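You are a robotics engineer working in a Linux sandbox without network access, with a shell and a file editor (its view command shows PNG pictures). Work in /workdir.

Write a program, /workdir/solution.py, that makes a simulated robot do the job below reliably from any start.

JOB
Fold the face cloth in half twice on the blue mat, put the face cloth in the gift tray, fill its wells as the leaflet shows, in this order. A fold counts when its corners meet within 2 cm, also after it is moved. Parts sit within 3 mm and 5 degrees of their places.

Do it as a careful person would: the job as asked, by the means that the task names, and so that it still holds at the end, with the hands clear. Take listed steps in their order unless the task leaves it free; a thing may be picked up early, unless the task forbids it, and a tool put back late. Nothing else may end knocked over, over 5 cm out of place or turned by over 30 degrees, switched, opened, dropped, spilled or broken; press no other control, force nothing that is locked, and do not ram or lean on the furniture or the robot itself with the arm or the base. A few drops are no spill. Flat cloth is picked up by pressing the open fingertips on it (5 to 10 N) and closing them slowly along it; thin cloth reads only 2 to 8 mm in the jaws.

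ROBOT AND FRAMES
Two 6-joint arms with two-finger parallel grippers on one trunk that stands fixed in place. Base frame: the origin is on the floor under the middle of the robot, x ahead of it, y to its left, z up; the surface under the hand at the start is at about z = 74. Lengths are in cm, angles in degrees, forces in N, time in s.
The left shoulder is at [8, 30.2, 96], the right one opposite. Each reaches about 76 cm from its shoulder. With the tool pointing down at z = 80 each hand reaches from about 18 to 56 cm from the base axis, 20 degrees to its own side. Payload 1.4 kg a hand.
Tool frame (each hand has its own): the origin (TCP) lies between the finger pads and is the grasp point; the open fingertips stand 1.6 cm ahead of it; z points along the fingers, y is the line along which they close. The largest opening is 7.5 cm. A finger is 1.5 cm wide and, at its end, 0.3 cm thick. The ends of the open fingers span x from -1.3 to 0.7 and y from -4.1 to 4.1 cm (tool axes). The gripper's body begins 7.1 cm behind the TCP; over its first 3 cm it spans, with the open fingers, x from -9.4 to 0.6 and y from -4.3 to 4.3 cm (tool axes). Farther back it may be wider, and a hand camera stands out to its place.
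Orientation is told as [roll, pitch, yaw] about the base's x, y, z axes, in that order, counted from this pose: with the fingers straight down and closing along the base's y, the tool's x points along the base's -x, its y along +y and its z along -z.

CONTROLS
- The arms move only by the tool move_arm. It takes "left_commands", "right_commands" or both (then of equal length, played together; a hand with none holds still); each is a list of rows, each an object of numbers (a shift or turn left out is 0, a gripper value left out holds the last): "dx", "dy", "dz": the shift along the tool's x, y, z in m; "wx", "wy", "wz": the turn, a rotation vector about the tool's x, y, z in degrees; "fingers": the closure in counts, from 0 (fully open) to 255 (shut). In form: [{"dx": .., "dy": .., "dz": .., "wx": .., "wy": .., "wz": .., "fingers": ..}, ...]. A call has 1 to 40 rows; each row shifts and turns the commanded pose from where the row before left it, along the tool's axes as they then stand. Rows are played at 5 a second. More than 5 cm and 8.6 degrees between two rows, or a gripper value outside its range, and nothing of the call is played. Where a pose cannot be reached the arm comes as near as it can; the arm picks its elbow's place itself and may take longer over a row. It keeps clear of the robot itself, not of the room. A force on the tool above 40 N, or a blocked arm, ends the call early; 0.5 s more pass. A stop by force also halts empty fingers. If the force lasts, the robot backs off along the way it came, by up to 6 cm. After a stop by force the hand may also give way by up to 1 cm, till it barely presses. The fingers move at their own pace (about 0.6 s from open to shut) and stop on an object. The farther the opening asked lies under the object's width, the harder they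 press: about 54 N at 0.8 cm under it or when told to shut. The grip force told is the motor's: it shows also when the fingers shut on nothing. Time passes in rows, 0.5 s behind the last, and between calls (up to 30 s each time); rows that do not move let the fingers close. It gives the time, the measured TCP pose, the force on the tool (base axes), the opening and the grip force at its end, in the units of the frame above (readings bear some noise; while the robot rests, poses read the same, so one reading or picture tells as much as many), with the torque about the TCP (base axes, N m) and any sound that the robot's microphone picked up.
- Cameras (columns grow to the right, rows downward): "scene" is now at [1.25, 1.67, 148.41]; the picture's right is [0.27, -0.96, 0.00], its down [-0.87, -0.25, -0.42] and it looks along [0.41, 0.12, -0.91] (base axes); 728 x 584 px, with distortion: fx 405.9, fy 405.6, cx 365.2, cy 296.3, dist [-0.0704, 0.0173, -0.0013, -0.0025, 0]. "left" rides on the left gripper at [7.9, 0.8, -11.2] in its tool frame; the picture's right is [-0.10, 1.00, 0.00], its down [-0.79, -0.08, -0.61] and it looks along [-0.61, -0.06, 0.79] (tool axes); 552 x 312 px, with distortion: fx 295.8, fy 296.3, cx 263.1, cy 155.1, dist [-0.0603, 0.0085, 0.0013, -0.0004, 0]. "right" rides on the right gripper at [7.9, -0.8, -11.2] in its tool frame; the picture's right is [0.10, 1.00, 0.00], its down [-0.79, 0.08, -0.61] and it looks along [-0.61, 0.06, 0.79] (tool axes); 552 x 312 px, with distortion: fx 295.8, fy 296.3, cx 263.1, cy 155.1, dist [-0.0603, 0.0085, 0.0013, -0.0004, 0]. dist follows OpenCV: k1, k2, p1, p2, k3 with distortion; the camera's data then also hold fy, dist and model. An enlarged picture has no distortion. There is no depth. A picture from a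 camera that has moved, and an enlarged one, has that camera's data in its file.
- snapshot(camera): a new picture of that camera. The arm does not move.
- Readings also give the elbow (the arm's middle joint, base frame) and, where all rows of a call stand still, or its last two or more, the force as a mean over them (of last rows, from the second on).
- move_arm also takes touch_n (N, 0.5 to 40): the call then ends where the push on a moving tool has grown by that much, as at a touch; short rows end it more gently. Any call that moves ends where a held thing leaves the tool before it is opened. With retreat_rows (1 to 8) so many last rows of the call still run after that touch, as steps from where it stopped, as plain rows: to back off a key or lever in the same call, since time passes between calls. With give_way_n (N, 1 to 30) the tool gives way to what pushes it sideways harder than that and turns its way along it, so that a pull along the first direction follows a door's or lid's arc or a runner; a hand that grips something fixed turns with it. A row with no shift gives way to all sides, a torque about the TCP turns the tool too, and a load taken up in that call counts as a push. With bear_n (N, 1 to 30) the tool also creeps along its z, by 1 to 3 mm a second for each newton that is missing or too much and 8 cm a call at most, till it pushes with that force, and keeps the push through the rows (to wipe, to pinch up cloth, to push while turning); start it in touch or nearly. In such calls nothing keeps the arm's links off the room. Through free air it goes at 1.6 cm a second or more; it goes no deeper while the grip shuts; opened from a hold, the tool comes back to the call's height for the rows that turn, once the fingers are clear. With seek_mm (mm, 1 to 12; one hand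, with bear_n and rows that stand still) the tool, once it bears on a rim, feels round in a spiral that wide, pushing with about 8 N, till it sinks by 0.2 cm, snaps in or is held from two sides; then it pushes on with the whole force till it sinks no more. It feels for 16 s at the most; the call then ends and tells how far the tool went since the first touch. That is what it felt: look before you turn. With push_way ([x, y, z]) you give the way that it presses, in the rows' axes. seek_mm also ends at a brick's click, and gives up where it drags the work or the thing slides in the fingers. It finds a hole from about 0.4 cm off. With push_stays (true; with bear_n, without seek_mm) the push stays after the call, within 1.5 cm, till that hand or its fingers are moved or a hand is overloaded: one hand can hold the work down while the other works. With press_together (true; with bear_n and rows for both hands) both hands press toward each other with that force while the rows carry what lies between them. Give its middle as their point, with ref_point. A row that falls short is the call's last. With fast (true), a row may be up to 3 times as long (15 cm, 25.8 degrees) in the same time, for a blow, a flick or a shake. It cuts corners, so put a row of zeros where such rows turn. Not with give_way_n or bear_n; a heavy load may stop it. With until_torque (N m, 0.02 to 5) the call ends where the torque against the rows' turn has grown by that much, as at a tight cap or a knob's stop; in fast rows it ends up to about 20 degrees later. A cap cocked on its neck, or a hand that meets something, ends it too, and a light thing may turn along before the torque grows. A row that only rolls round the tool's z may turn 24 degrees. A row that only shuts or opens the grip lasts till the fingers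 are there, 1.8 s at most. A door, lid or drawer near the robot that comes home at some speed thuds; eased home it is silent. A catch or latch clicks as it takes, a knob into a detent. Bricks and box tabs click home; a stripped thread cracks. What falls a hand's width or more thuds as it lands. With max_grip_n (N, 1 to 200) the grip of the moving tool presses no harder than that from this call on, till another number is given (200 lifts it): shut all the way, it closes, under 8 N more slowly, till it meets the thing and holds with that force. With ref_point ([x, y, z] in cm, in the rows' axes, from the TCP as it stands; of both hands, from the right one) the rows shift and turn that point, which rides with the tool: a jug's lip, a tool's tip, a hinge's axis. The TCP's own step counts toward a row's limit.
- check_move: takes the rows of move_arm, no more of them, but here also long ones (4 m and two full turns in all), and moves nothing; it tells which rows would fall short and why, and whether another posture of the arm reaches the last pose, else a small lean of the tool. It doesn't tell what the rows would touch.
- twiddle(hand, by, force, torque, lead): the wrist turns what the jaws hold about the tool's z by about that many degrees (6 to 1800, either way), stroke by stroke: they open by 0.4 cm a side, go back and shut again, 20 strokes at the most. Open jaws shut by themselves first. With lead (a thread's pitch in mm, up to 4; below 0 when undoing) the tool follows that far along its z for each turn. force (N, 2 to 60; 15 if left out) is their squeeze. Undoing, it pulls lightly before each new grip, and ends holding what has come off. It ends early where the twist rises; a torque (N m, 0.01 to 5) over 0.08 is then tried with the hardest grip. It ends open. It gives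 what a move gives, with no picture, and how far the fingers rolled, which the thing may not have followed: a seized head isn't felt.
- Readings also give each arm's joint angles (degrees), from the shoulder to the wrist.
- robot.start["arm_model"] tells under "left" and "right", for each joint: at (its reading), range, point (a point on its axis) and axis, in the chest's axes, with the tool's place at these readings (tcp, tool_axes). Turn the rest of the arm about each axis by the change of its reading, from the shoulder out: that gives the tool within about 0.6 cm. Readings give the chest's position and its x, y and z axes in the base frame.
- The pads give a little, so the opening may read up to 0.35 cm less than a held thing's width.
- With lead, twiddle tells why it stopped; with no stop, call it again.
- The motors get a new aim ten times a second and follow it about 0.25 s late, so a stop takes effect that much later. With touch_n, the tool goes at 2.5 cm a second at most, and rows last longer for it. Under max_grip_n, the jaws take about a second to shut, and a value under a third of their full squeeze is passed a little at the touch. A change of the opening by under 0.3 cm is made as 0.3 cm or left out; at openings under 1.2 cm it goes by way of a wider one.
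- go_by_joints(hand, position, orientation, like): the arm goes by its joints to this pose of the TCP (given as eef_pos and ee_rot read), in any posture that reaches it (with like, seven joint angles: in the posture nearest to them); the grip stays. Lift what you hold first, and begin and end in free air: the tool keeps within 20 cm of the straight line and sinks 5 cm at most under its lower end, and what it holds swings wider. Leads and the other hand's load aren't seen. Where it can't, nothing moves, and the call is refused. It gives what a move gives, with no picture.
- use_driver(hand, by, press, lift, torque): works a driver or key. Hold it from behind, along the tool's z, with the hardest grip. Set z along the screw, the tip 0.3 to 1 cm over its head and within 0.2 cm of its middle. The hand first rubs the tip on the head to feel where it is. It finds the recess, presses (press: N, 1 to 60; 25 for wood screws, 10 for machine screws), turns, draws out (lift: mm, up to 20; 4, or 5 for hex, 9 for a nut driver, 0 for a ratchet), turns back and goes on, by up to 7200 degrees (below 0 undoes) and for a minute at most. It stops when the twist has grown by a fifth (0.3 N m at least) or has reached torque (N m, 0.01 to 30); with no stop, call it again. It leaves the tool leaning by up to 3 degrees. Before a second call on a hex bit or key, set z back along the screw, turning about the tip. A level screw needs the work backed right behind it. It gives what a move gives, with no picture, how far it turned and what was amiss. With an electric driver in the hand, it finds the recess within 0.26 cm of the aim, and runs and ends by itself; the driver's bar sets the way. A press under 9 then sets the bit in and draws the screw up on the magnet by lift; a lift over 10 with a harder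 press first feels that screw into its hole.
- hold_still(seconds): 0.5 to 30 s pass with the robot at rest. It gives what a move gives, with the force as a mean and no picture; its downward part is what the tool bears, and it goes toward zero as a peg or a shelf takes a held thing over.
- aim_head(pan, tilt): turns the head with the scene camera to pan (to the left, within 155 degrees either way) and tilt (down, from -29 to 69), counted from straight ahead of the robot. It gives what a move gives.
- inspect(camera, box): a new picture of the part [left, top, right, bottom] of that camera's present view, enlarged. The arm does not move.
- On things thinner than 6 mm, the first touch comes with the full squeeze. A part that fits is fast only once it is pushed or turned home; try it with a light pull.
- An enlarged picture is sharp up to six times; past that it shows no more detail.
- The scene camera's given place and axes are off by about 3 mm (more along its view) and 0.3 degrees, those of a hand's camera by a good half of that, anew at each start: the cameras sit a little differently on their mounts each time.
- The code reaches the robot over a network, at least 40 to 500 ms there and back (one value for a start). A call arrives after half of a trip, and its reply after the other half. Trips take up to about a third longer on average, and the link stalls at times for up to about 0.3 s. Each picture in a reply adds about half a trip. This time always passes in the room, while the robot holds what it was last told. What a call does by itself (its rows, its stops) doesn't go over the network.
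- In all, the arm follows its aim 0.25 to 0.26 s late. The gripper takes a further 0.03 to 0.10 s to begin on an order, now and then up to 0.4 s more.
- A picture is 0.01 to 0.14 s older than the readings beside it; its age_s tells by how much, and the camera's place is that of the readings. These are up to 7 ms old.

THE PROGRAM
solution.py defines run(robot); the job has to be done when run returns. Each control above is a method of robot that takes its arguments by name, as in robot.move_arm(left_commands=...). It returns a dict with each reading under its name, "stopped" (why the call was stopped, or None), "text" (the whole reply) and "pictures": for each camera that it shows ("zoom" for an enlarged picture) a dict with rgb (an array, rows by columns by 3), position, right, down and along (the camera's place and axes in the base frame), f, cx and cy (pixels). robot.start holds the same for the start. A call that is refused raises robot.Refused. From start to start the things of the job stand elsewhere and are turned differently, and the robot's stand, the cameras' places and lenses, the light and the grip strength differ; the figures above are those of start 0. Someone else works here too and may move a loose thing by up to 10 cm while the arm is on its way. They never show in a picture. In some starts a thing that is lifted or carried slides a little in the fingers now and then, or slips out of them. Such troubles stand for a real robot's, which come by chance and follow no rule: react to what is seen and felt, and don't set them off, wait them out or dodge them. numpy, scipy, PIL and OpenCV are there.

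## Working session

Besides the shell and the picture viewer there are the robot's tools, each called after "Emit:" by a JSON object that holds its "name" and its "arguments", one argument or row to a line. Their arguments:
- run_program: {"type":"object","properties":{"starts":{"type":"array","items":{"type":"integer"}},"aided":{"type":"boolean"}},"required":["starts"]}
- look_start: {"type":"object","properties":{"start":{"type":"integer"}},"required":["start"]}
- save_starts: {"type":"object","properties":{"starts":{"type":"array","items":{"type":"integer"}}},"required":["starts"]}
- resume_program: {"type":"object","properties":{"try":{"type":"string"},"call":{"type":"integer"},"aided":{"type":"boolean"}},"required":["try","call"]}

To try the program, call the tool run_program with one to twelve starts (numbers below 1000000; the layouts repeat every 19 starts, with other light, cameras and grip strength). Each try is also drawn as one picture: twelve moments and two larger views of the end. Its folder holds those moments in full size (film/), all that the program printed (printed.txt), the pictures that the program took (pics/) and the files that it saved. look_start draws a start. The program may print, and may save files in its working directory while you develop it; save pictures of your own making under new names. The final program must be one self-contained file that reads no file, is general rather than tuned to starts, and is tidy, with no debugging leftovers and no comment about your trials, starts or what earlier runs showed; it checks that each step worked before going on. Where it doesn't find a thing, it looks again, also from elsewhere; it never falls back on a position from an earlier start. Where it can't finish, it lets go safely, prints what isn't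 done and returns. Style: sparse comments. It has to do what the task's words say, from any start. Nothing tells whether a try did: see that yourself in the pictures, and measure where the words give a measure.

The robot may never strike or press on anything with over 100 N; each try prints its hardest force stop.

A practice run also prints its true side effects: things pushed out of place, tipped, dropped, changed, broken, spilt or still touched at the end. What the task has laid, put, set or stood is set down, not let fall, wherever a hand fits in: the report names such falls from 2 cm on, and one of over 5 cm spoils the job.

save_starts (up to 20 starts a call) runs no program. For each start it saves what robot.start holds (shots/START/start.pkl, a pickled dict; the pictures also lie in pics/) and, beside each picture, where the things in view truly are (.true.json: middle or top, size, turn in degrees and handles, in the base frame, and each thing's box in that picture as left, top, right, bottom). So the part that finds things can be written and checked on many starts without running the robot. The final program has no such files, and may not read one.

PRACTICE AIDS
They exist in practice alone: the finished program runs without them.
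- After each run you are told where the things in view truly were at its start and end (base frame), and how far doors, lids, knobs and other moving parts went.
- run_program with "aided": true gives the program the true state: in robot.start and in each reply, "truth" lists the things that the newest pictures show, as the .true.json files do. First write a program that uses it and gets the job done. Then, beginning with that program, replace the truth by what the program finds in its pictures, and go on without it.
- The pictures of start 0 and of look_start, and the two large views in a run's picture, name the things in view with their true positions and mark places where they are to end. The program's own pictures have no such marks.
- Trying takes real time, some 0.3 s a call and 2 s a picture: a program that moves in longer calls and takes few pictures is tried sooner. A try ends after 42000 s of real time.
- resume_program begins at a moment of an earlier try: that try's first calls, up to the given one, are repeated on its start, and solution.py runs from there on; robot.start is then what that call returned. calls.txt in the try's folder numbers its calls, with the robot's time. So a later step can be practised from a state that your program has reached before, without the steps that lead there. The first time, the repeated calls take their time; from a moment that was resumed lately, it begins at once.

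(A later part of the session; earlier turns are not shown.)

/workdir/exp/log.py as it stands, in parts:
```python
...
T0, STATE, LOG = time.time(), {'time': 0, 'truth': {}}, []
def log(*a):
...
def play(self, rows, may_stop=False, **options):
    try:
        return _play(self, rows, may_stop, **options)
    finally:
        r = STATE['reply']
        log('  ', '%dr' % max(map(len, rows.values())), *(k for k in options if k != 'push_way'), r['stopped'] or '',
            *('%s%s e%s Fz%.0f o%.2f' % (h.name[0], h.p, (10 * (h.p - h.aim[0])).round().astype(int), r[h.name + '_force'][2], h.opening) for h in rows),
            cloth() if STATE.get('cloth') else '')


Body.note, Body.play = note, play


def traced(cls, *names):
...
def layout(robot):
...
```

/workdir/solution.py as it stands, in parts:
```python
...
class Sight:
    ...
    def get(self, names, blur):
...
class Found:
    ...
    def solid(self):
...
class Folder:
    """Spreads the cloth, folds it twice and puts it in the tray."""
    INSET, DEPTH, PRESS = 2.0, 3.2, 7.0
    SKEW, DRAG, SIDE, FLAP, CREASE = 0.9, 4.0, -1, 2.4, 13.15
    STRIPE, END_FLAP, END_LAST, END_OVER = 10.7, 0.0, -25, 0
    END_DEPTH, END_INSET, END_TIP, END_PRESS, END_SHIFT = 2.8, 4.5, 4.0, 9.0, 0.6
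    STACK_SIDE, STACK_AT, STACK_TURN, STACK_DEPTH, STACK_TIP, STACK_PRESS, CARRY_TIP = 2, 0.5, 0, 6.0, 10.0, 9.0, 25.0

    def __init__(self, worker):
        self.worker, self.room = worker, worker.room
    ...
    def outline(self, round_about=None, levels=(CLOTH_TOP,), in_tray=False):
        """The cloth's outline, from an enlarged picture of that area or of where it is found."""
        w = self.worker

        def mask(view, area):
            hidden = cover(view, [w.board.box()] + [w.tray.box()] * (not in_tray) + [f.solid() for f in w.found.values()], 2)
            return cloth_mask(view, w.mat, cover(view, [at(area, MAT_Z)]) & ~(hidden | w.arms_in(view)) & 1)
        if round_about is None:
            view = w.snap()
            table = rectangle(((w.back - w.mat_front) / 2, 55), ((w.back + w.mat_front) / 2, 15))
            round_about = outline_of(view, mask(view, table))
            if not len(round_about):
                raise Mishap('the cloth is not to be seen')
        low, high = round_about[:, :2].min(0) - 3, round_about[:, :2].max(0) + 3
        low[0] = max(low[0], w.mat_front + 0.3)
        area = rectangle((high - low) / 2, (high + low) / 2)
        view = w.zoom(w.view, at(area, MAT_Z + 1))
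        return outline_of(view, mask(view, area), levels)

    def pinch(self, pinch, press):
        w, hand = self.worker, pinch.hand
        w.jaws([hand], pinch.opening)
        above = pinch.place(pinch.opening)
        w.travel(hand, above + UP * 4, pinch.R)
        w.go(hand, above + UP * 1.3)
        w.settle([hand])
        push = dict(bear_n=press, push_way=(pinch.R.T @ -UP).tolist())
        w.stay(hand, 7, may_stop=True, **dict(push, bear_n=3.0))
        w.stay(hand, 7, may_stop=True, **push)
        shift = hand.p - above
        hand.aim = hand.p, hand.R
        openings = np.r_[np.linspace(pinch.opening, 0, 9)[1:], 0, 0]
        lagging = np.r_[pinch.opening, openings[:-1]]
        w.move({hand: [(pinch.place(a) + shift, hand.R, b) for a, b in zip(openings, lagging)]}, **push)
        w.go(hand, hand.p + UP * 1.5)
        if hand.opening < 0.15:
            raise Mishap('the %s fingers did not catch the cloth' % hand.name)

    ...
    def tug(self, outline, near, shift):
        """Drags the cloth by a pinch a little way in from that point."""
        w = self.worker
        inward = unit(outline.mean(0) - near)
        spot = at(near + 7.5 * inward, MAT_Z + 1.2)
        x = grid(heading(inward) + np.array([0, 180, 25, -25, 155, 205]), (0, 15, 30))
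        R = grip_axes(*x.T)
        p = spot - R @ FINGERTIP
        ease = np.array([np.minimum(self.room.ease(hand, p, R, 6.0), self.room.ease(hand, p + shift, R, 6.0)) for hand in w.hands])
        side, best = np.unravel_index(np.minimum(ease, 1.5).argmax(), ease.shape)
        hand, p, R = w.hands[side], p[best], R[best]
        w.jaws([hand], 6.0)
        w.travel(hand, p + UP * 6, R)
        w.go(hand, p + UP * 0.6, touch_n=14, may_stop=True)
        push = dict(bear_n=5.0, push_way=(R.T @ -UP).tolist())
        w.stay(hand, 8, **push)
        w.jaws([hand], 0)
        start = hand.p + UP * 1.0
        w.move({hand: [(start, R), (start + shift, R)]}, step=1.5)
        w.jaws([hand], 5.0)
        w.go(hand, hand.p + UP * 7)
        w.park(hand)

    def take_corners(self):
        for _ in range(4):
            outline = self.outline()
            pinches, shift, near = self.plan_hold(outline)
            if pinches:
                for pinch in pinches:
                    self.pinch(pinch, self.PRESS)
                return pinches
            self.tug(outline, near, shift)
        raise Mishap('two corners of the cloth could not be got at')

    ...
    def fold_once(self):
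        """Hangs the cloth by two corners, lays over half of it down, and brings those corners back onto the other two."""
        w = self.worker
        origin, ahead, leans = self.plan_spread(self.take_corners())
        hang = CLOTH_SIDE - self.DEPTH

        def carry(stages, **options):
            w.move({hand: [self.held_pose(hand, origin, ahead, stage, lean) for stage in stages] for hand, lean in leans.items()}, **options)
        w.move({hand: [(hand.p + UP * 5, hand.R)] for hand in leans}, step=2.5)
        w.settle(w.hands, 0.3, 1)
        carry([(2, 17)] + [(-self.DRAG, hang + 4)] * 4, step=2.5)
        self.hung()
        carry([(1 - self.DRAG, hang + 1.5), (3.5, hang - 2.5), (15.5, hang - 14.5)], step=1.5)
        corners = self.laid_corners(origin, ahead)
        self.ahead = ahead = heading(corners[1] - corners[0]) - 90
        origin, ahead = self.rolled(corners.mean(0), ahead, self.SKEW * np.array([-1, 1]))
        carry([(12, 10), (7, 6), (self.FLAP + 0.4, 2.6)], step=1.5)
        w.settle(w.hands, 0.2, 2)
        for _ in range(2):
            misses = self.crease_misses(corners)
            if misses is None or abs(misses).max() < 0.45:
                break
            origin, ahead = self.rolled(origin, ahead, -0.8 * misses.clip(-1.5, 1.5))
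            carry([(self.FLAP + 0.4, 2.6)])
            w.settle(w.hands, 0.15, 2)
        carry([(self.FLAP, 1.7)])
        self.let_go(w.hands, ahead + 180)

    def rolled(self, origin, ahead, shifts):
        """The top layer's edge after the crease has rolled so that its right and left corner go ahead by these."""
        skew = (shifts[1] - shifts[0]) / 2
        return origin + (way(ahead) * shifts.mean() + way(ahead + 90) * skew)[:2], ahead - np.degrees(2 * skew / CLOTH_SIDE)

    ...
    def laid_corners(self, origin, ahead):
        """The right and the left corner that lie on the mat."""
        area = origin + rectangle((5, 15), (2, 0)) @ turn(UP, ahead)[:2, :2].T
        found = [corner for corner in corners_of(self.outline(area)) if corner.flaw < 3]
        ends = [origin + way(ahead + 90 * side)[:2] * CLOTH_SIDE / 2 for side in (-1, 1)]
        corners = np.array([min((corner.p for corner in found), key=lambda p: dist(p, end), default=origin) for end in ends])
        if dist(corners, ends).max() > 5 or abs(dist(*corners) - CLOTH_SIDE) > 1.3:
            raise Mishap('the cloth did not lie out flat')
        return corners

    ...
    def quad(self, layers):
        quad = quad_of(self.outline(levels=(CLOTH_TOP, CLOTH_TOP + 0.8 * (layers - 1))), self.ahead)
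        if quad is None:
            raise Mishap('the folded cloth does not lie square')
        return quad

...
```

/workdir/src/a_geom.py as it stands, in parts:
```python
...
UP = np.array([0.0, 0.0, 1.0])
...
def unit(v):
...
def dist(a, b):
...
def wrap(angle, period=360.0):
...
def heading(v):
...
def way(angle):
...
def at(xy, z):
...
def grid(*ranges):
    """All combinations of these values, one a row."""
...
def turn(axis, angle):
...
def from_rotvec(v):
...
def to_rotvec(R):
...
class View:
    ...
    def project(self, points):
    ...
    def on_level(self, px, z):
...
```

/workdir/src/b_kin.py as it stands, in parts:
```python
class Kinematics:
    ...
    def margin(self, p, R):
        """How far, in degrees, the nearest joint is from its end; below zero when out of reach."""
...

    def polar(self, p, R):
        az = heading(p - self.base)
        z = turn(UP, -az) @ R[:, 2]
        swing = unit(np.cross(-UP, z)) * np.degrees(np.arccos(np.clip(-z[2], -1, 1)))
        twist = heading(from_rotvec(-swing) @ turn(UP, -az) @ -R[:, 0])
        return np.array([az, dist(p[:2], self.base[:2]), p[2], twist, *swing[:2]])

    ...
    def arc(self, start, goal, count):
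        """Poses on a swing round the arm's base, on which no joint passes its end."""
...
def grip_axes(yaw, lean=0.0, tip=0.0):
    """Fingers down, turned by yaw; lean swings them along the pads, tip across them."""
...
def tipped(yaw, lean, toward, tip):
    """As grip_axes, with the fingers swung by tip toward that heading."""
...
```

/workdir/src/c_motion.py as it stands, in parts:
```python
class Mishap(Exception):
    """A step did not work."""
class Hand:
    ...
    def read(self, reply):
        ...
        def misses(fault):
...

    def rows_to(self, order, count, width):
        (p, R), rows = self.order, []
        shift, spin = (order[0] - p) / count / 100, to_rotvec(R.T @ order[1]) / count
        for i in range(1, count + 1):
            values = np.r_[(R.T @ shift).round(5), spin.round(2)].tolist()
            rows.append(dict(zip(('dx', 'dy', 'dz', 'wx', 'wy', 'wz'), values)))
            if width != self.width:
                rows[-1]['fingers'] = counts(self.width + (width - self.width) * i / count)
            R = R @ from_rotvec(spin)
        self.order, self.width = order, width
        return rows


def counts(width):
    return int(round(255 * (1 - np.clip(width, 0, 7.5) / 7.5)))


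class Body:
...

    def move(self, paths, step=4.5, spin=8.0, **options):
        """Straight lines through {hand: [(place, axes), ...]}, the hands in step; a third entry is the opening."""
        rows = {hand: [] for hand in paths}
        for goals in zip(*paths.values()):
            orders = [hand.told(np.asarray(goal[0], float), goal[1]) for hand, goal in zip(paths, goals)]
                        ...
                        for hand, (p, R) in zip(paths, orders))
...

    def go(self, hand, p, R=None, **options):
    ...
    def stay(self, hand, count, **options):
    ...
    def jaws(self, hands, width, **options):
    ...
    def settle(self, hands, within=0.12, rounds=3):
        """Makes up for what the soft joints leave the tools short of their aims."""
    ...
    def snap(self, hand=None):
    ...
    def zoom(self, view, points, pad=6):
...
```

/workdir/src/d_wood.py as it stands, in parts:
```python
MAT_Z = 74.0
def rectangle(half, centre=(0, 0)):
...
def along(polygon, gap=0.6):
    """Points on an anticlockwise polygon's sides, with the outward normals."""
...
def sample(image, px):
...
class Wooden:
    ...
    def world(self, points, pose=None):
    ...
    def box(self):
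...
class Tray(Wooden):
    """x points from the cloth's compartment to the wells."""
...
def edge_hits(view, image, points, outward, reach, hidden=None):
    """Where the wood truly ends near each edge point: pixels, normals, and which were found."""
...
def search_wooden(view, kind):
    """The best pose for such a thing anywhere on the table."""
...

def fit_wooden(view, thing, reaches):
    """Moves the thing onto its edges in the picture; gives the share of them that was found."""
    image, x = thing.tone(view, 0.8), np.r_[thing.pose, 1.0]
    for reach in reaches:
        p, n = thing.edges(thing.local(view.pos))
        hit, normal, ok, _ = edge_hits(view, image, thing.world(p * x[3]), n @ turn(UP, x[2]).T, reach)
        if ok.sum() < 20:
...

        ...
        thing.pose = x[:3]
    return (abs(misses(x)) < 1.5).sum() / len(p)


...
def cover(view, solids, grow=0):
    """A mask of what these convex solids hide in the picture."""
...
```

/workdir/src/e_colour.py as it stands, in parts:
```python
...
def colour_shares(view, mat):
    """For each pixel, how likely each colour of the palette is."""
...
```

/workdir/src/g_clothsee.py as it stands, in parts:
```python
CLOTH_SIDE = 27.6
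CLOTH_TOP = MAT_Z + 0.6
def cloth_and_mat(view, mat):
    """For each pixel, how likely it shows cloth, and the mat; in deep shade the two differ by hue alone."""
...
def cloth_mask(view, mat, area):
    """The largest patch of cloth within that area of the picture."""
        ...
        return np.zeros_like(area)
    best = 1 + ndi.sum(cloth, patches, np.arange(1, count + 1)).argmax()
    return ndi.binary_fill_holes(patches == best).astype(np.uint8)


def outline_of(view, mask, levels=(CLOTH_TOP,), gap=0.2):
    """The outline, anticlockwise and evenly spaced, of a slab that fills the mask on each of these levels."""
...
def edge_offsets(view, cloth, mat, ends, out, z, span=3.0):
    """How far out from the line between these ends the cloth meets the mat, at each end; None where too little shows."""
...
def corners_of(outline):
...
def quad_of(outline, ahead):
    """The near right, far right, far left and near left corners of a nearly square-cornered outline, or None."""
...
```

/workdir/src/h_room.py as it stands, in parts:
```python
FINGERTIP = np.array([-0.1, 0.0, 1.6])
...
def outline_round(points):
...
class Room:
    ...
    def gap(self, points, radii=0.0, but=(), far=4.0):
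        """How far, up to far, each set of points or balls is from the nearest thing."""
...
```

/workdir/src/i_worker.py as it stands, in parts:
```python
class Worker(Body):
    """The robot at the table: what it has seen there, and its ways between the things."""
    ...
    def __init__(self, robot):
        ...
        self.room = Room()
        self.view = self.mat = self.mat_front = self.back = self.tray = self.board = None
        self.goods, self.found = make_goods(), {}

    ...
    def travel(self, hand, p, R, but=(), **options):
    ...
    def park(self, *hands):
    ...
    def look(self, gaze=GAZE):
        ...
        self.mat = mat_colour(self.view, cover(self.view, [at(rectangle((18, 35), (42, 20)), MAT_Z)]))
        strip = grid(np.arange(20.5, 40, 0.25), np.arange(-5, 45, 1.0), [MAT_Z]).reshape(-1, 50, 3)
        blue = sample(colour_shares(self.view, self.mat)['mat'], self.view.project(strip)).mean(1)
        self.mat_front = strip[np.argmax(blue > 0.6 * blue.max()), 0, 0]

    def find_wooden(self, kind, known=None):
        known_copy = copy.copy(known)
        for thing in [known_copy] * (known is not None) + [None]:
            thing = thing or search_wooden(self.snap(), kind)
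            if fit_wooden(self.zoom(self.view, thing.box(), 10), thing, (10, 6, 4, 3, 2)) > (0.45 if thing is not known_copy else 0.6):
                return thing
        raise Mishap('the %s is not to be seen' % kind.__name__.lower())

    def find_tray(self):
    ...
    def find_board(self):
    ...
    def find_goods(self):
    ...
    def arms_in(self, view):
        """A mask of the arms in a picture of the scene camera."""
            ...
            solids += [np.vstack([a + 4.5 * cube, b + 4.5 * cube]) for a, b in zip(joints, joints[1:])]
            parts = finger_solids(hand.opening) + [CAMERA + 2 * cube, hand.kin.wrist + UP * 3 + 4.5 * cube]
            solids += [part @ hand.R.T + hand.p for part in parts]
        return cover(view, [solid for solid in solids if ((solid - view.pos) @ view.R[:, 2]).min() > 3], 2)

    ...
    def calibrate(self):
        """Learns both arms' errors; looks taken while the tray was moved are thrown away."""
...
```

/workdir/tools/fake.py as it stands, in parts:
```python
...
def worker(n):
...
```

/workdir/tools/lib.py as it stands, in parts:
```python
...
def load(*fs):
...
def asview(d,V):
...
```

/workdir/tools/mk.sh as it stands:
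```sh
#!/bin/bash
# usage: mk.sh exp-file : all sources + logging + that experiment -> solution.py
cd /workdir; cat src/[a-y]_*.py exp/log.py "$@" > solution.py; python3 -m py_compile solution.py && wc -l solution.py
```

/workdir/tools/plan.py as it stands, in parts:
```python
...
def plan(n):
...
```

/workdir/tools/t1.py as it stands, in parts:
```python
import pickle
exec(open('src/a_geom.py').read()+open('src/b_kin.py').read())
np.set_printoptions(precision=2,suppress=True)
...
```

View /workdir/start0/pics/000_scene.png

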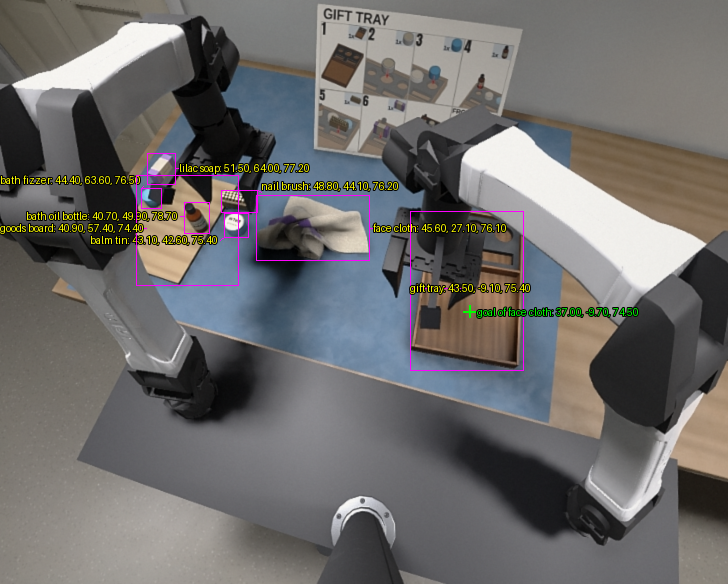

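```bash
cd /workdir; python3 - <<'P'
import re
def sub(f,a,b):
    s=open(f).read(); assert s.count(a)==1,(f,a,s.count(a)); open(f,'w').write(s.replace(a,b))
sub('src/b_kin.py','''    def polar(self, p, R):''','''    def within_reach(self, p, R):
        """The nearest pose that leaves the joints a little room."""
        x = np.zeros(6)
        for _ in range(6):
            tries = x + 0.05 * np.eye(7)[:, 1:]
            room = self.margin(p + tries[:, :3], from_rotvec(4 * tries[:, 3:]) @ R)
            if room[0] > 1.5:
                break
            slope = (room[1:] - room[0]) / 0.05
            x += slope * (1.6 - room[0]) / (slope @ slope + 1)
        return p + x[:3], from_rotvec(4 * x[3:]) @ R

    def polar(self, p, R):''')
s=open('src/c_motion.py').read()
a=s.index('    def rows_to');b=s.index('def counts')
s=s[:a]+'''    def rows_to(self, order, count, width):
        (start, axes), rows = self.order, []
        whole = to_rotvec(axes.T @ order[1])
        for share in np.arange(1, count + 1) / count:
            p, R = self.order
            q, Q = self.kin.within_reach(start + (order[0] - start) * share, axes @ from_rotvec(whole * share))
            shift, spin = R.T @ (q - p), to_rotvec(R.T @ Q)
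            shift, spin = (v * min(1, most / (np.linalg.norm(v) + 1e-9)) for v, most in ((shift, 4.95), (spin, 8.5)))
            rows.append(dict(zip(('dx', 'dy', 'dz', 'wx', 'wy', 'wz'), np.r_[(shift / 100).round(5), spin.round(2)].tolist())))
            if width != self.width:
                rows[-1]['fingers'] = counts(self.width + (width - self.width) * share)
            self.order = p + R @ shift, R @ from_rotvec(spin)
        self.width = width
        return rows


'''+s[b:]
open('src/c_motion.py','w').write(s)
sub('src/c_motion.py','step=4.5, spin=8.0','step=4.3, spin=7.5')
sub('src/d_wood.py','''def fit_wooden(view, thing, reaches):
    """Moves the thing onto its edges in the picture; gives the share of them that was found."""''','''def fit_wooden(view, thing, reaches, hidden=None):
    """Moves the thing onto its edges in the picture; gives the share of those in sight that was found."""''')
sub('src/d_wood.py','''hit, normal, ok, _ = edge_hits(view, image, thing.world(p * x[3]), n @ turn(UP, x[2]).T, reach)''','''hit, normal, ok, seen = edge_hits(view, image, thing.world(p * x[3]), n @ turn(UP, x[2]).T, reach, hidden)''')
sub('src/d_wood.py','''(abs(misses(x)) < 1.5).sum() / len(p)''','''(abs(misses(x)) < 1.5).sum() / max(seen.sum(), 0.3 * len(p))''')
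sub('src/g_clothsee.py','''    best = 1 + ndi.sum(cloth, patches''','''    best = 1 + ndi.sum(cloth, patches''')
sub('src/i_worker.py','''        strip = grid(np.arange(20.5, 40, 0.25), np.arange(-5, 45, 1.0), [MAT_Z]).reshape(-1, 50, 3)
        blue = sample(colour_shares(self.view, self.mat)['mat'], self.view.project(strip)).mean(1)
        self.mat_front = strip[np.argmax(blue > 0.6 * blue.max()), 0, 0]
''','''        blue = colour_shares(self.view, self.mat)['mat']
        strip = grid(np.arange(20.5, 40, 0.25), np.arange(-5, 45, 1.0), [MAT_Z]).reshape(-1, 50, 3)
        rows = sample(blue, self.view.project(strip)).mean(1)
        self.mat_front = strip[np.argmax(rows > 0.6 * rows.max()), 0, 0]
        patches = ndi.label(ndi.binary_opening(blue > 0.5, iterations=2))[0]
        largest = patches == 1 + np.bincount(patches.ravel(), minlength=2)[1:].argmax()
        self.mat_area = outline_round(self.view.on_level(np.argwhere(largest)[::7, ::-1], MAT_Z))
''')
sub('src/i_worker.py','self.view = self.mat = self.mat_front =','self.view = self.mat = self.mat_front = self.mat_area =')
sub('src/i_worker.py','''        known_copy = copy.copy(known)
        for thing in [known_copy] * (known is not None) + [None]:
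            thing = thing or search_wooden(self.snap(), kind)
            if fit_wooden(self.zoom(self.view, thing.box(), 10), thing, (10, 6, 4, 3, 2)) > (0.45 if thing is not known_copy else 0.6):
                return thing
''','''        for guess, enough in [(copy.copy(known), 0.6)] * (known is not None) + [(None, 0.5)]:
            thing = guess or search_wooden(self.snap(), kind)
            view = self.zoom(self.view, thing.box(), 10)
            if fit_wooden(view, thing, (10, 6, 4, 3, 2), self.arms_in(view)) > enough:
                return thing
''')
sub('src/i_worker.py','''hand.kin.wrist + UP * 3 + 4.5 * cube]
''','''hand.kin.wrist + UP * 3 + 4.5 * cube]
            parts += [] if hand.load is None else [hand.load.points]
''')
P
cat > src/j_cloth.py <<'P'


class Hold:
    """A hand at a point of the cloth's edge, or at many. A stage is: run in from that point, height, tip, opening."""

    def __init__(self, hand, flip, lean, edge, inward, floor=MAT_Z):
        self.hand, self.flip, self.lean = hand, flip, lean
        self.edge, self.inward = at(edge, floor), inward

    def moved(self, edge, inward, floor=MAT_Z):
        return Hold(self.hand, self.flip, self.lean, edge, inward, floor)

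    def pose(self, stage):
        R = tipped(self.inward + 90 * self.flip, self.lean, self.inward, stage[2])
        p = self.edge + way(self.inward) * stage[0] + UP * stage[1] - R @ FINGERTIP
        return p, np.broadcast_to(R, p.shape + (3,))

    def path(self, stages):
        return [self.pose(stage) for stage in stages]

    def ease(self, room, stages):
        ease = np.full(self.edge.shape[:-1] or 1, 1.8)
        for stage in stages:
            p, R = self.pose(stage)
            left = ease > 0
            if left.any():
                ease[left] = np.minimum(ease[left], room.ease(self.hand, p.reshape(-1, 3)[left], R.reshape(-1, 3, 3)[left], stage[3]))
        return ease


class Pinch:
    """The inner finger stands on the cloth at this depth, and the outer one slides in from beside the edge."""

    def __init__(self, depth, tip, press):
        self.depth, self.tip, self.press = depth, tip, press
        self.opening = (depth + 0.9) / way(tip)[0]
        self.stages = [self.stage(self.opening), self.stage(0.4, 4)]

    def stage(self, opening, lift=0):
        half = way(self.tip) * opening / 2
        return self.depth - half[0], 0.1 + half[1] + lift, self.tip, opening


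def way_out(stage, toward, opening):
    """From a stage out over the held edge, so that it falls that way, and up."""
    return [(stage[0] + toward * run, stage[1] + rise, stage[2] + toward * tip, opening)
            for run, rise, tip in ((0, 0, 0), (2.7, 3.5, 8), (3.7, 7.4, 25))]


class Folder:
    """Spreads the cloth, folds it twice and puts it in the tray."""
    CORNER, END, STACK = Pinch(3.2, 0, 7), Pinch(4.3, 4, 9), Pinch(6.0, 10, 9)
    INSET, END_FROM_CREASE, END_SHIFT, STRIPE = 2.0, 8.95, -0.7, 10.7
    # The second fold draws the outer layer in; the first leaves its moving and its resting corner ahead by these for it.
    LEEWAY = np.array([-1.0, 0.8])
    HANG = [(2, 17, 25, 0.4)] + [(-4, 28.4, 25, 0.4)] * 4
    LAY = [(-3, 25.9, 25, 0.4), (3.5, 21.9, 25, 0.4), (15.5, 9.9, 25, 0.4)]
    BACK = [(12, 10, 25, 0.4), (7, 6, 25, 0.4), (2.8, 2.6, 25, 0.4)]
    DROP = way_out((2.4, 1.7, 25), -1, 3.0)
    END_UP = [(7, 4.3, 0, 0.8), (13.8, 8.5, -10, 0.8)]
    END_DOWN = [(-8.4, 6.5, -25, 0.8), (-5.2, 4, -25, 0.8), (-5.6, 4, -25, 0.8)]
    END_DROP = way_out((-5.2, 3, -25), 1, 4.3)
    STACK_UP = [(8, 4.5, 25, 1.2), (11, 9, 25, 1.2), (12, 15.5, 25, 1.2)]
    STACK_DOWN = [(14, 15, 25, 1.2), (14, 9.5, 25, 1.2), (10.5, 6.5, 25, 1.2), (8, 4.5, 25, 1.2)]
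    STACK_DROP = way_out((6, 2.2, 25), -1, 5.0)

    def __init__(self, worker):
        self.worker, self.room = worker, worker.room
        self.ahead, self.side, self.seen = 0.0, 1, None
        self.ways = list(product(worker.hands, (1, -1), (0, 15, 30, -15)))

    def mask(self, view, area, in_tray=False):
        w = self.worker
        hidden = cover(view, [w.board.box()] + [w.tray.box()] * (not in_tray) + [f.solid() for f in w.found.values()], 2)
        shown = cover(view, [at(area, MAT_Z)]) & cover(view, [at(w.mat_area, MAT_Z)]) & ~(hidden | w.arms_in(view))
        return cloth_mask(view, w.mat, shown), shown

    def outline(self, round_about=None, levels=(CLOTH_TOP,), in_tray=False):
        """The cloth's outline, from an enlarged picture of that area or of where it is found."""
        w = self.worker
        if round_about is None:
            view = w.snap()
            self.seen = self.mask(view, rectangle(((w.back - w.mat_front) / 2, 55), ((w.back + w.mat_front) / 2, 15)))[0]
            round_about = outline_of(view, self.seen)
            if not len(round_about):
                raise Mishap('the cloth is not to be seen')
        low, high = round_about[:, :2].min(0) - 3, round_about[:, :2].max(0) + 3
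        low[0] = max(low[0], w.mat_front + 0.3)
        area = rectangle((high - low) / 2, (high + low) / 2)
        view = w.zoom(w.view, at(area, MAT_Z + 1))
        return outline_of(view, self.mask(view, area, in_tray)[0], levels)

    def quad(self, layers, length, round_about=None):
        """The corners of the folded cloth, if it lies square with about that length."""
        levels = CLOTH_TOP + np.array([0, 0.8 * (layers - 1)]) + Tray.FLOOR * (round_about is not None)
        quad = quad_of(self.outline(round_about, levels, round_about is not None), self.ahead)
        if quad is None or abs(dist(quad, np.roll(quad, -1, 0)) - [CLOTH_SIDE / 2, length] * 2).max() > 2.6:
            raise Mishap('the folded cloth does not lie square')
        self.ahead = heading(quad[2] - quad[1]) - 90
        return quad

    def unmoved(self):
        """Whether what shows of the cloth's rim is where it was seen."""
        w, view = self.worker, self.worker.snap()
        cloth, mat = cloth_and_mat(view, w.mat)
        clear = w.arms_in(view) == 0
        inside = clear & ndi.binary_erosion(self.seen, iterations=3)
        return (mat > np.maximum(cloth, 0.4))[inside].sum() < 30 + 0.03 * inside.sum()

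    def hover(self, hold, pinch):
        w = self.worker
        w.jaws([hold.hand], pinch.opening)
        w.travel(hold.hand, *hold.pose(pinch.stage(pinch.opening, 4)))

    def pinch(self, hold, pinch):
        w, hand = self.worker, hold.hand
        above, R = hold.pose(pinch.stage(pinch.opening))
        w.go(hand, above + UP * 1.3)
        w.settle([hand])
        push = dict(bear_n=pinch.press, push_way=(R.T @ -UP).tolist())
        w.stay(hand, 7, may_stop=True, **dict(push, bear_n=3.0))
        w.stay(hand, 7, may_stop=True, **push)
        shift = hand.p - above
        openings = np.r_[np.linspace(pinch.opening, 0, 9)[1:], 0, 0]
        lagging = np.r_[pinch.opening, openings[:-1]]
        w.move({hand: [(hold.pose(pinch.stage(a))[0] + shift, hand.R, b) for a, b in zip(openings, lagging)]}, **push)
        w.go(hand, hand.p + UP * 1.5)
        if hand.opening < 0.15:
            raise Mishap('the %s fingers did not catch the cloth' % hand.name)

    def grasp(self, holds, pinch):
        for hold in holds:
            self.hover(hold, pinch)
        if not self.unmoved():
            raise Mishap('the cloth was moved')
        for hold in holds:
            self.pinch(hold, pinch)

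    def carry(self, holds, stages, step=1.5):
        self.worker.move({hold.hand: hold.path(stages) for hold in holds}, step=step)
        if any(hold.hand.opening < 0.15 for hold in holds):
            raise Mishap('the cloth slipped from the fingers')

    def let_go(self, holds, stages):
        w, hands = self.worker, [hold.hand for hold in holds]
        self.carry(holds, stages[:1])
        w.jaws(hands, stages[0][3])
        self.carry(holds, stages[1:], 2)
        w.park(*hands)

    def corner_holds(self, right, left):
        """For each hand, the ways to hold its corner by the edge that runs to the other one."""
        w = self.worker
        return [[Hold(hand, hand.side, lean, corner.p + way(yaw)[:2] * self.INSET, yaw - 90 * hand.side) for lean in leans]
                for hand, corner, yaw, leans in ((w.right, right, right.ahead, (20, 30, 10, 38)), (w.left, left, left.behind, (10, 0, 20, 30)))]

    def plan_corners(self, outline):
        """Holds on two corners of one edge, or else a shift that the cloth needs first."""
        shifts = at(grid(np.arange(-10, 11, 2), np.arange(-10, 11, 2)), 0)
        cost = np.linalg.norm(shifts, axis=1) / 8 - np.minimum(self.gaps(at(outline[::8], MAT_Z) + shifts[:, None]), 4) / 2
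        corners = [corner for corner in corners_of(outline) if corner.flaw < 2.2]
        pairs = [(a, b) for a in corners for b in corners if a is not b and a.flaw + b.flaw < 3.3
                 and 23 < (b.run - a.run) % (0.2 * len(outline)) < 33 and a.p[1] < b.p[1]]
        still, plans = len(shifts) // 2, []
        for pair in sorted(pairs, key=lambda pair: pair[0].flaw + pair[1].flaw)[:3]:
            ways = self.corner_holds(*pair)
            ease = np.array([[hold.moved(hold.edge + shifts, hold.inward).ease(self.room, self.CORNER.stages) for hold in some]
                             for some in ways])
            if ease[..., still].max(1).min() > 0.5:
                return [some[np.minimum(e[:, still], 1.0).argmax()] for some, e in zip(ways, ease)], None, None
            total = cost - 2 * ease.max(1).min(0)
            plans.append((total.min(), total.argmin(), pair[ease[..., still].max(1).argmin()].p))
        if plans:
            _, best, near = min(plans, key=lambda plan: plan[0])
        else:
            best, near = cost.argmin(), outline[self.room.gap(at(outline, MAT_Z)[:, None]).argmin()]
        return None, shifts[best], near

    def gaps(self, rims):
        return np.minimum(self.room.gap(rims, far=5.0), rims[..., 0].min(-1) - self.worker.mat_front + 1)

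    def tug(self, outline, near, shift):
        """Drags the cloth by a pinch a little way in from that point."""
        w = self.worker
        inward = unit(outline.mean(0) - near)
        spot = at(near + 7.5 * inward, MAT_Z + 1.2)
        x = grid(heading(inward) + np.array([0, 180, 25, -25, 155, 205]), (0, 15, 30))
        R = grip_axes(*x.T)
        p = spot - R @ FINGERTIP
        ease = np.array([np.minimum(self.room.ease(hand, p, R, 6.0), self.room.ease(hand, p + shift, R, 6.0)) for hand in w.hands])
        side, best = np.unravel_index(np.minimum(ease, 1.5).argmax(), ease.shape)
        hand, p, R = w.hands[side], p[best], R[best]
        w.jaws([hand], 6.0)
        w.travel(hand, p + UP * 6, R)
        w.go(hand, p + UP * 0.6, touch_n=14, may_stop=True)
        w.stay(hand, 8, bear_n=5.0, push_way=(R.T @ -UP).tolist())
        w.jaws([hand], 0)
        start = hand.p + UP * 1.0
        w.move({hand: [(start, R), (start + shift, R)]}, step=1.5)
        w.jaws([hand], 5.0)
        w.go(hand, hand.p + UP * 7)
        w.park(hand)

    def edge_hold(self, hand, lean, origin, ahead):
        """A hand at its end of the edge that has its middle at origin."""
        return Hold(hand, -hand.side, lean, origin + way(ahead + 90)[..., :2] * hand.side * (CLOTH_SIDE / 2 - self.INSET), ahead)

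    def tray_holds(self, hold, middle):
        """The four ways to lay the cloth in the tray; middle is from the held edge to its middle, along and across."""
        tray = self.worker.tray
        inward = tray.pose[2] + 90 * np.arange(4)
        return hold.moved(tray.world(Tray.COMPARTMENT) - turn(UP, inward) @ at(middle, 0), inward, MAT_Z + Tray.FLOOR)

    def plan_spread(self, holds):
        """Where to lay the cloth out so that all later steps are in reach: its near edge's middle, heading, leans, and the end to fold over."""
        w, room = self.worker, self.room
        x = grid(np.arange(max(27, w.mat_front + 4.5), 39, 1.5), np.arange(-2, 38, 0.75), np.arange(-18, 19, 6))
        rim = along(rectangle((8.5, CLOTH_SIDE / 2), (8.5, 0)), 1.5)[0]
        gaps = self.gaps(at(x[:, None, :2], MAT_Z) + at(rim, 0) @ turn(UP, x[:, 2]).swapaxes(1, 2))
        x, gaps = (a[gaps > min(1.5, gaps.max() - 0.5)] for a in (x, gaps))
        leans, stages = (10, 20, 30), [self.HANG[-1], self.LAY[-1]] + self.DROP
        first = np.array([[self.edge_hold(hold.hand, lean, x[:, :2], x[:, 2]).ease(room, stages) - abs(lean - hold.lean) / 40
                           for lean in leans] for hold in holds])
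        keep = np.argsort(-first.max(1).min(0) - np.minimum(gaps, 3.5) / 2)[:300]
        x, gaps, first, scores = x[keep], gaps[keep], first[..., keep], []
        for side in (1, -1):
            def end(side, run):
                return x[:, :2] + (way(x[:, 2]) * run + way(x[:, 2] + 90) * side * CLOTH_SIDE / 2)[:, :2], x[:, 2] - 90 * side
            second = [self.second_ease(Hold(*how, *end(side, 4.5)), end(-side, 4.5)[0]) for how in self.ways]
            third = [self.stack_ease(Hold(*how, *end(-side, 7)), (7.5, 0)).max(0) for how in self.ways]
            ease = np.array([*first.max(1), np.max(second, 0), np.max(third, 0)])
            scores.append(ease.min(0) + 0.1 * ease.sum(0) + np.minimum(gaps, 3.5) / 2 - abs(x[:, 2]) / 60 - x[:, 0] / 60 + 0.15 * side)
        other, best = np.unravel_index(np.argmax(scores), np.shape(scores))
        return x[best, :2], x[best, 2], [leans[e[:, best].argmax()] for e in first], 1 - 2 * other

    def fold_once(self):
        """Hangs the cloth by two corners, lays over half of it down, and brings those corners back onto the other two."""
        w = self.worker
        for _ in range(4):
            outline = self.outline()
            holds, shift, near = self.plan_corners(outline)
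            if holds:
                break
            self.tug(outline, near, shift)
        else:
            raise Mishap('two corners of the cloth could not be got at')
        origin, ahead, leans, self.side = self.plan_spread(holds)
        hands, leeway = [hold.hand for hold in holds], self.LEEWAY[::-self.side]

        def edge():
            return [self.edge_hold(hand, lean, origin, ahead) for hand, lean in zip(hands, leans)]
        self.grasp(holds, self.CORNER)
        self.carry(holds, [self.CORNER.stage(0.4, 6.5)], 2.5)
        w.settle(hands, 0.3, 1)
        self.carry(edge(), self.HANG, 2.5)
        self.carry(edge(), self.LAY)
        corners = self.laid_corners(origin, ahead)
        self.ahead = heading(corners[1] - corners[0]) - 90
        origin, ahead = self.rolled(corners.mean(0), self.ahead, leeway)
        self.carry(edge(), self.BACK)
        w.settle(hands, 0.2, 2)
        for _ in range(2):
            leads = self.corner_leads(corners)
            if leads is None or abs(leads - leeway).max() < 0.35:
                break
            origin, ahead = self.rolled(origin, ahead, 0.8 * (leeway - leads).clip(-1.5, 1.5))
            self.carry(edge(), self.BACK[-1:])
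            w.settle(hands, 0.15, 2)
        self.let_go(edge(), self.DROP)

    def laid_corners(self, origin, ahead):
        """The right and the left corner that lie on the mat."""
        area = origin + rectangle((5, 15), (2, 0)) @ turn(UP, ahead)[:2, :2].T
        found = [corner for corner in corners_of(self.outline(area)) if corner.flaw < 3]
        ends = [origin + way(ahead + 90 * side)[:2] * CLOTH_SIDE / 2 for side in (-1, 1)]
        corners = np.array([min((corner.p for corner in found), key=lambda p: dist(p, end), default=origin) for end in ends])
        if dist(corners, ends).max() > 5 or abs(dist(*corners) - CLOTH_SIDE) > 1.3:
            raise Mishap('the cloth did not lie out flat')
        return corners

    def rolled(self, origin, ahead, shifts):
        """The top layer's edge after the crease has rolled so that its right and left corner go ahead by these."""
        skew = (shifts[1] - shifts[0]) / 2
        return origin + (way(ahead) * shifts.mean() + way(ahead + 90) * skew)[:2], ahead - np.degrees(2 * skew / CLOTH_SIDE)

    def corner_leads(self, corners):
        """How far the two held corners would come to lie ahead of these, told by the stripe on the top layer."""
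        w, out = self.worker, way(self.ahead)
        view = w.zoom(w.view, [at(corners, MAT_Z) + out * run for run in (-3, 17)])
        shares = colour_shares(view, w.mat)
        return edge_offsets(view, shares['cream'] + shares['white'], shares['purple'], corners + out[:2] * self.STRIPE, out, MAT_Z + 2)

    def second_ease(self, hold, goal):
        return np.minimum(hold.ease(self.room, self.END.stages + self.END_UP[-1:]),
                          hold.moved(goal, hold.inward).ease(self.room, self.END_DOWN[:1] + self.END_DROP)) - abs(hold.lean) / 60

    def fold_twice(self):
        """Brings one end over onto the other."""
        w, quad = self.worker, self.quad(2, CLOTH_SIDE)
        start, goal = (quad[j] + unit(quad[k] - quad[j]) * self.END_FROM_CREASE for k, j in ((3, 2), (0, 1))[::self.side])
        goal = goal + way(self.ahead)[:2] * self.END_SHIFT
        hold = max((Hold(*how, start, self.ahead - 90 * self.side) for how in self.ways),
                   key=lambda hold: min(self.second_ease(hold, goal)[0], 1.2 - abs(hold.lean) / 60) + 0.1 * hold.flip * self.side)
        self.grasp([hold], self.END)
        over = hold.moved(goal, hold.inward)
        w.move({hold.hand: hold.path(self.END_UP) + over.path(self.END_DOWN)}, step=1.5)
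        w.settle([hold.hand], 0.2, 2)
        self.let_go([over], self.END_DROP)

    def stack_ease(self, hold, middle):
        there = self.tray_holds(hold, middle).ease(self.room, self.STACK_DOWN[:2] + self.STACK_DROP)
        return np.minimum(hold.ease(self.room, self.STACK.stages + self.STACK_UP[-1:]), there[:, None]) - abs(hold.lean) / 60

    def to_tray(self):
        """Lifts the folded cloth by its open end and drags it down into the tray."""
        w, quad = self.worker, np.roll(self.quad(4, CLOTH_SIDE / 2), self.side - 1, 0)
        edge, inward = quad[:2].mean(0), heading(quad[1] - quad[0]) + 90
        middle = turn(UP, -inward)[:2, :2] @ (quad.mean(0) - edge) + [0.7, 0]

        def scores(hold):
            turns = wrap(self.tray_holds(hold, middle).inward - inward)
            return np.minimum(self.stack_ease(hold, middle)[:, 0], 1.2 - abs(hold.lean) / 60) - abs(turns) / 600
        hold = max((Hold(*how, edge, inward) for how in self.ways), key=lambda hold: scores(hold).max())
        hand = hold.hand
        self.grasp([hold], self.STACK)
        self.carry([hold], self.STACK_UP)
        w.settle([hand], 0.3, 1)
        for _ in range(3):
            before, there, best = w.tray.box(), self.tray_holds(hold, middle), scores(hold).argmax()
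            over = hold.moved(there.edge[best], there.inward[best], there.edge[best, 2])
            hanging = over.pose(self.STACK_DOWN[0])
            w.move({hand: list(zip(*hand.kin.arc(hand.aim, hanging, 4))) + [hanging] * 3}, step=2.5)
            w.find_tray()
            if dist(before, w.tray.box()).max() < 0.6:
                break
        self.carry([over], self.STACK_DOWN[1:])
        self.let_go([over], self.STACK_DROP)
        self.ahead = over.inward + 90
P
cat > tools/t25.py <<'P'
exec(open("/workdir/tools/fake.py").read().split("\nif __name__")[0])
from multiprocessing import Pool
def job(n):
    w=worker(n);t=time.time();w.park();f=Folder(w);w.zoom=lambda *a:asview(w.d['face cloth'] if 'face cloth' in w.d else w.d['scene'],View)
    w.arms_in=lambda v:np.zeros((v.h,v.w),np.uint8)
    o=f.outline();h,s,near=f.plan_corners(o)
    if h is None: h=[Hold(w.right,-1,20,o[0],0),Hold(w.left,1,10,o[0],0)];msg='TUG %s'%s
    else: msg=str([x.lean for x in h])
    origin,ahead,leans,side=f.plan_spread(h)
    end=lambda s,r:(origin+(way(ahead)*r+way(ahead+90)*s*13.8)[:2],ahead-90*s)
    e2=max((f.second_ease(Hold(*how,*end(side,4.5)),end(-side,4.5)[0])[0],how[0].name,*how[1:]) for how in f.ways)
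    e3=max((f.stack_ease(Hold(*how,*end(-side,7)),(7.5,0)).max(),how[0].name,*how[1:]) for how in f.ways)
    return '%2d %s area %d | %s %d %s side %d | %.1f %s %d %d | %.1f %s %d %d | %.0fs'%(n,msg,cv2.contourArea(o.astype('f')),origin,ahead,leans,side,*e2,*e3,time.time()-t)
for r in Pool(2).map(job,range(19)): print(r)
P
python3 -c "
import pickle;print(pickle.load(open('data/survey0.pkl','rb')).keys())"; python3 tools/t25.py
```

```text
dict_keys(['truth', 'scene', 'goods', 'face cloth', 'gift tray', 'bath oil bottle', 'balm tin', 'bath fizzer', 'lilac soap', 'nail brush', 'fix', 'wood'])
 0 [38, 10] area 263 | [28.5 22.8] 0 [30, 10] side -1 | 1.8 left -1 0 | 1.0 left 1 0 | 13s
 1 [20, 10] area 254 | [30. 16.] 0 [20, 10] side 1 | 1.8 left 1 0 | 1.0 right -1 0 | 11s
 2 TUG [-4.  6.  0.] area 252 | [30. 28.] 12 [30, 10] side -1 | 1.1 left -1 0 | 1.0 left 1 0 | 7s
 3 [20, 10] area 252 | [33.  12.2] 0 [10, 10] side 1 | 1.3 left 1 30 | 1.0 right -1 0 | 8s
 4 TUG [0. 4. 0.] area 266 | [30.   9.2] 6 [20, 10] side 1 | 1.6 left 1 15 | 1.0 right -1 0 | 8s
 5 TUG [0. 4. 0.] area 249 | [31.5 19. ] 0 [20, 10] side 1 | 1.1 left 1 0 | 0.9 left -1 0 | 6s
 6 [20, 10] area 246 | [31.5  7.8] 0 [20, 10] side 1 | 1.6 left 1 15 | 1.0 right -1 0 | 10s
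 7 [10, 10] area 249 | [30.  12.2] 0 [10, 10] side 1 | 1.7 left 1 0 | 1.0 right -1 0 | 11s
 8 [20, 10] area 252 | [28.5  7. ] 0 [20, 10] side 1 | 1.6 left 1 15 | 1.0 right -1 0 | 10s
 9 [20, 10] area 263 | [37.5 25. ] 0 [30, 10] side -1 | 1.8 left -1 0 | 0.9 left 1 0 | 7s
10 [30, 0] area 241 | [36.5 27.2] 0 [30, 10] side 1 | 1.3 left 1 30 | 1.0 left -1 0 | 7s
11 [20, 10] area 247 | [28.5 11.5] 0 [20, 10] side 1 | 1.8 left 1 0 | 1.0 right -1 0 | 12s
12 TUG [-6.  0.  0.] area 243 | [31.  27.2] 6 [30, 10] side 1 | 1.8 left 1 0 | 0.9 left -1 0 | 7s
13 TUG [0. 4. 0.] area 252 | [36.   8.5] 0 [20, 10] side 1 | 1.3 left 1 30 | 1.0 right -1 0 | 11s
14 [20, 10] area 257 | [30. 13.] 0 [20, 10] side 1 | 1.8 left 1 0 | 1.0 right -1 0 | 12s
15 TUG [ 4. -6.  0.] area 255 | [30.  22.8] 0 [20, 10] side -1 | 1.8 left -1 0 | 1.0 left 1 0 | 8s
16 [20, 10] area 238 | [37.5 13.8] 0 [20, 10] side 1 | 0.6 left 1 15 | 0.6 right -1 15 | 7s
17 [30, 10] area 252 | [31.5 23.5] 0 [30, 10] side -1 | 1.8 left -1 0 | 0.9 left 1 0 | 8s
18 [20, 10] area 230 | [37.5 14.5] 0 [20, 10] side -1 | 1.1 left -1 0 | 1.0 left 1 0 | 5s
```

```bash
cd /workdir; python3 - <<'P'
s=open('exp/log.py').read()
s=s.replace("""            cloth() if STATE.get('cloth') else '')
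""","""            cloth() if STATE.get('cloth') else '')
        if r['stopped'] or any('out of reach' in k for k in r):
            log('TEXT', r['text'].replace('\\n', ' | ')[:900])
""")
s+='''

def rel(ahead):
    c = np.array(STATE['truth']['face cloth']['own_corners'])[:, :2]
    M = np.array([way(ahead), way(ahead + 90)])[:, :2]
    pairs = [(i, j) for i in range(4) for j in range(i) if dist(c[i], c[j]) < 12]
    return ' '.join('%d-%d(%.1f %.1f)' % (i, j, *(M @ (c[i] - c[j]))) for i, j in pairs if i + j != 2 and i + j != 4) + ' max %.1f' % max([dist(c[i], c[j]) for i, j in pairs] or [99])
'''
open('exp/log.py','w').write(s)
P
cat > exp/e9.py <<'P'

traced(Folder,'pinch','tug','laid_corners','let_go','quad','corner_leads','unmoved','plan_spread')
traced(Worker,'view_tray')
def save(w,f):
    pickle.dump({'%.1f'%STATE['time']:([h.fault.tolist() for h in w.hands],f.ahead,f.side)},open('state.pkl','ab'))
def run(robot):
    n=layout(robot);w=Worker(robot);f=Folder(w)
    w.park();w.look();n=layout(robot) if n<0 else n;log('layout',n)
    w.find_tray();w.find_board();w.find_goods()
    log('offset',w.tray.pose[:2]-STATE['truth']['gift tray']['centre'][:2])
    w.calibrate();log(*[(len(h.looks),h.fault[:6]) for h in w.hands]);w.find_goods()
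    STATE['cloth']=1
    try:
        for step in (f.fold_once,f.fold_twice,f.to_tray):
            w.find_tray();step();w.snap();save(w,f);log('==',step.__name__,cloth(),f.side,rel(f.ahead))
            w.zoom(w.view,np.array(STATE['truth']['face cloth']['centre'])+grid((-9,9),(-15,15),[0]))
        f.quad(4,13.8,w.tray.world(at(rectangle((6,6),(-6.5,0)),0)))
    except Exception as e:
        log(traceback.format_exc());print(repr(e))
P
tools/mk.sh exp/e9.py
```

```text
1621 solution.py
```

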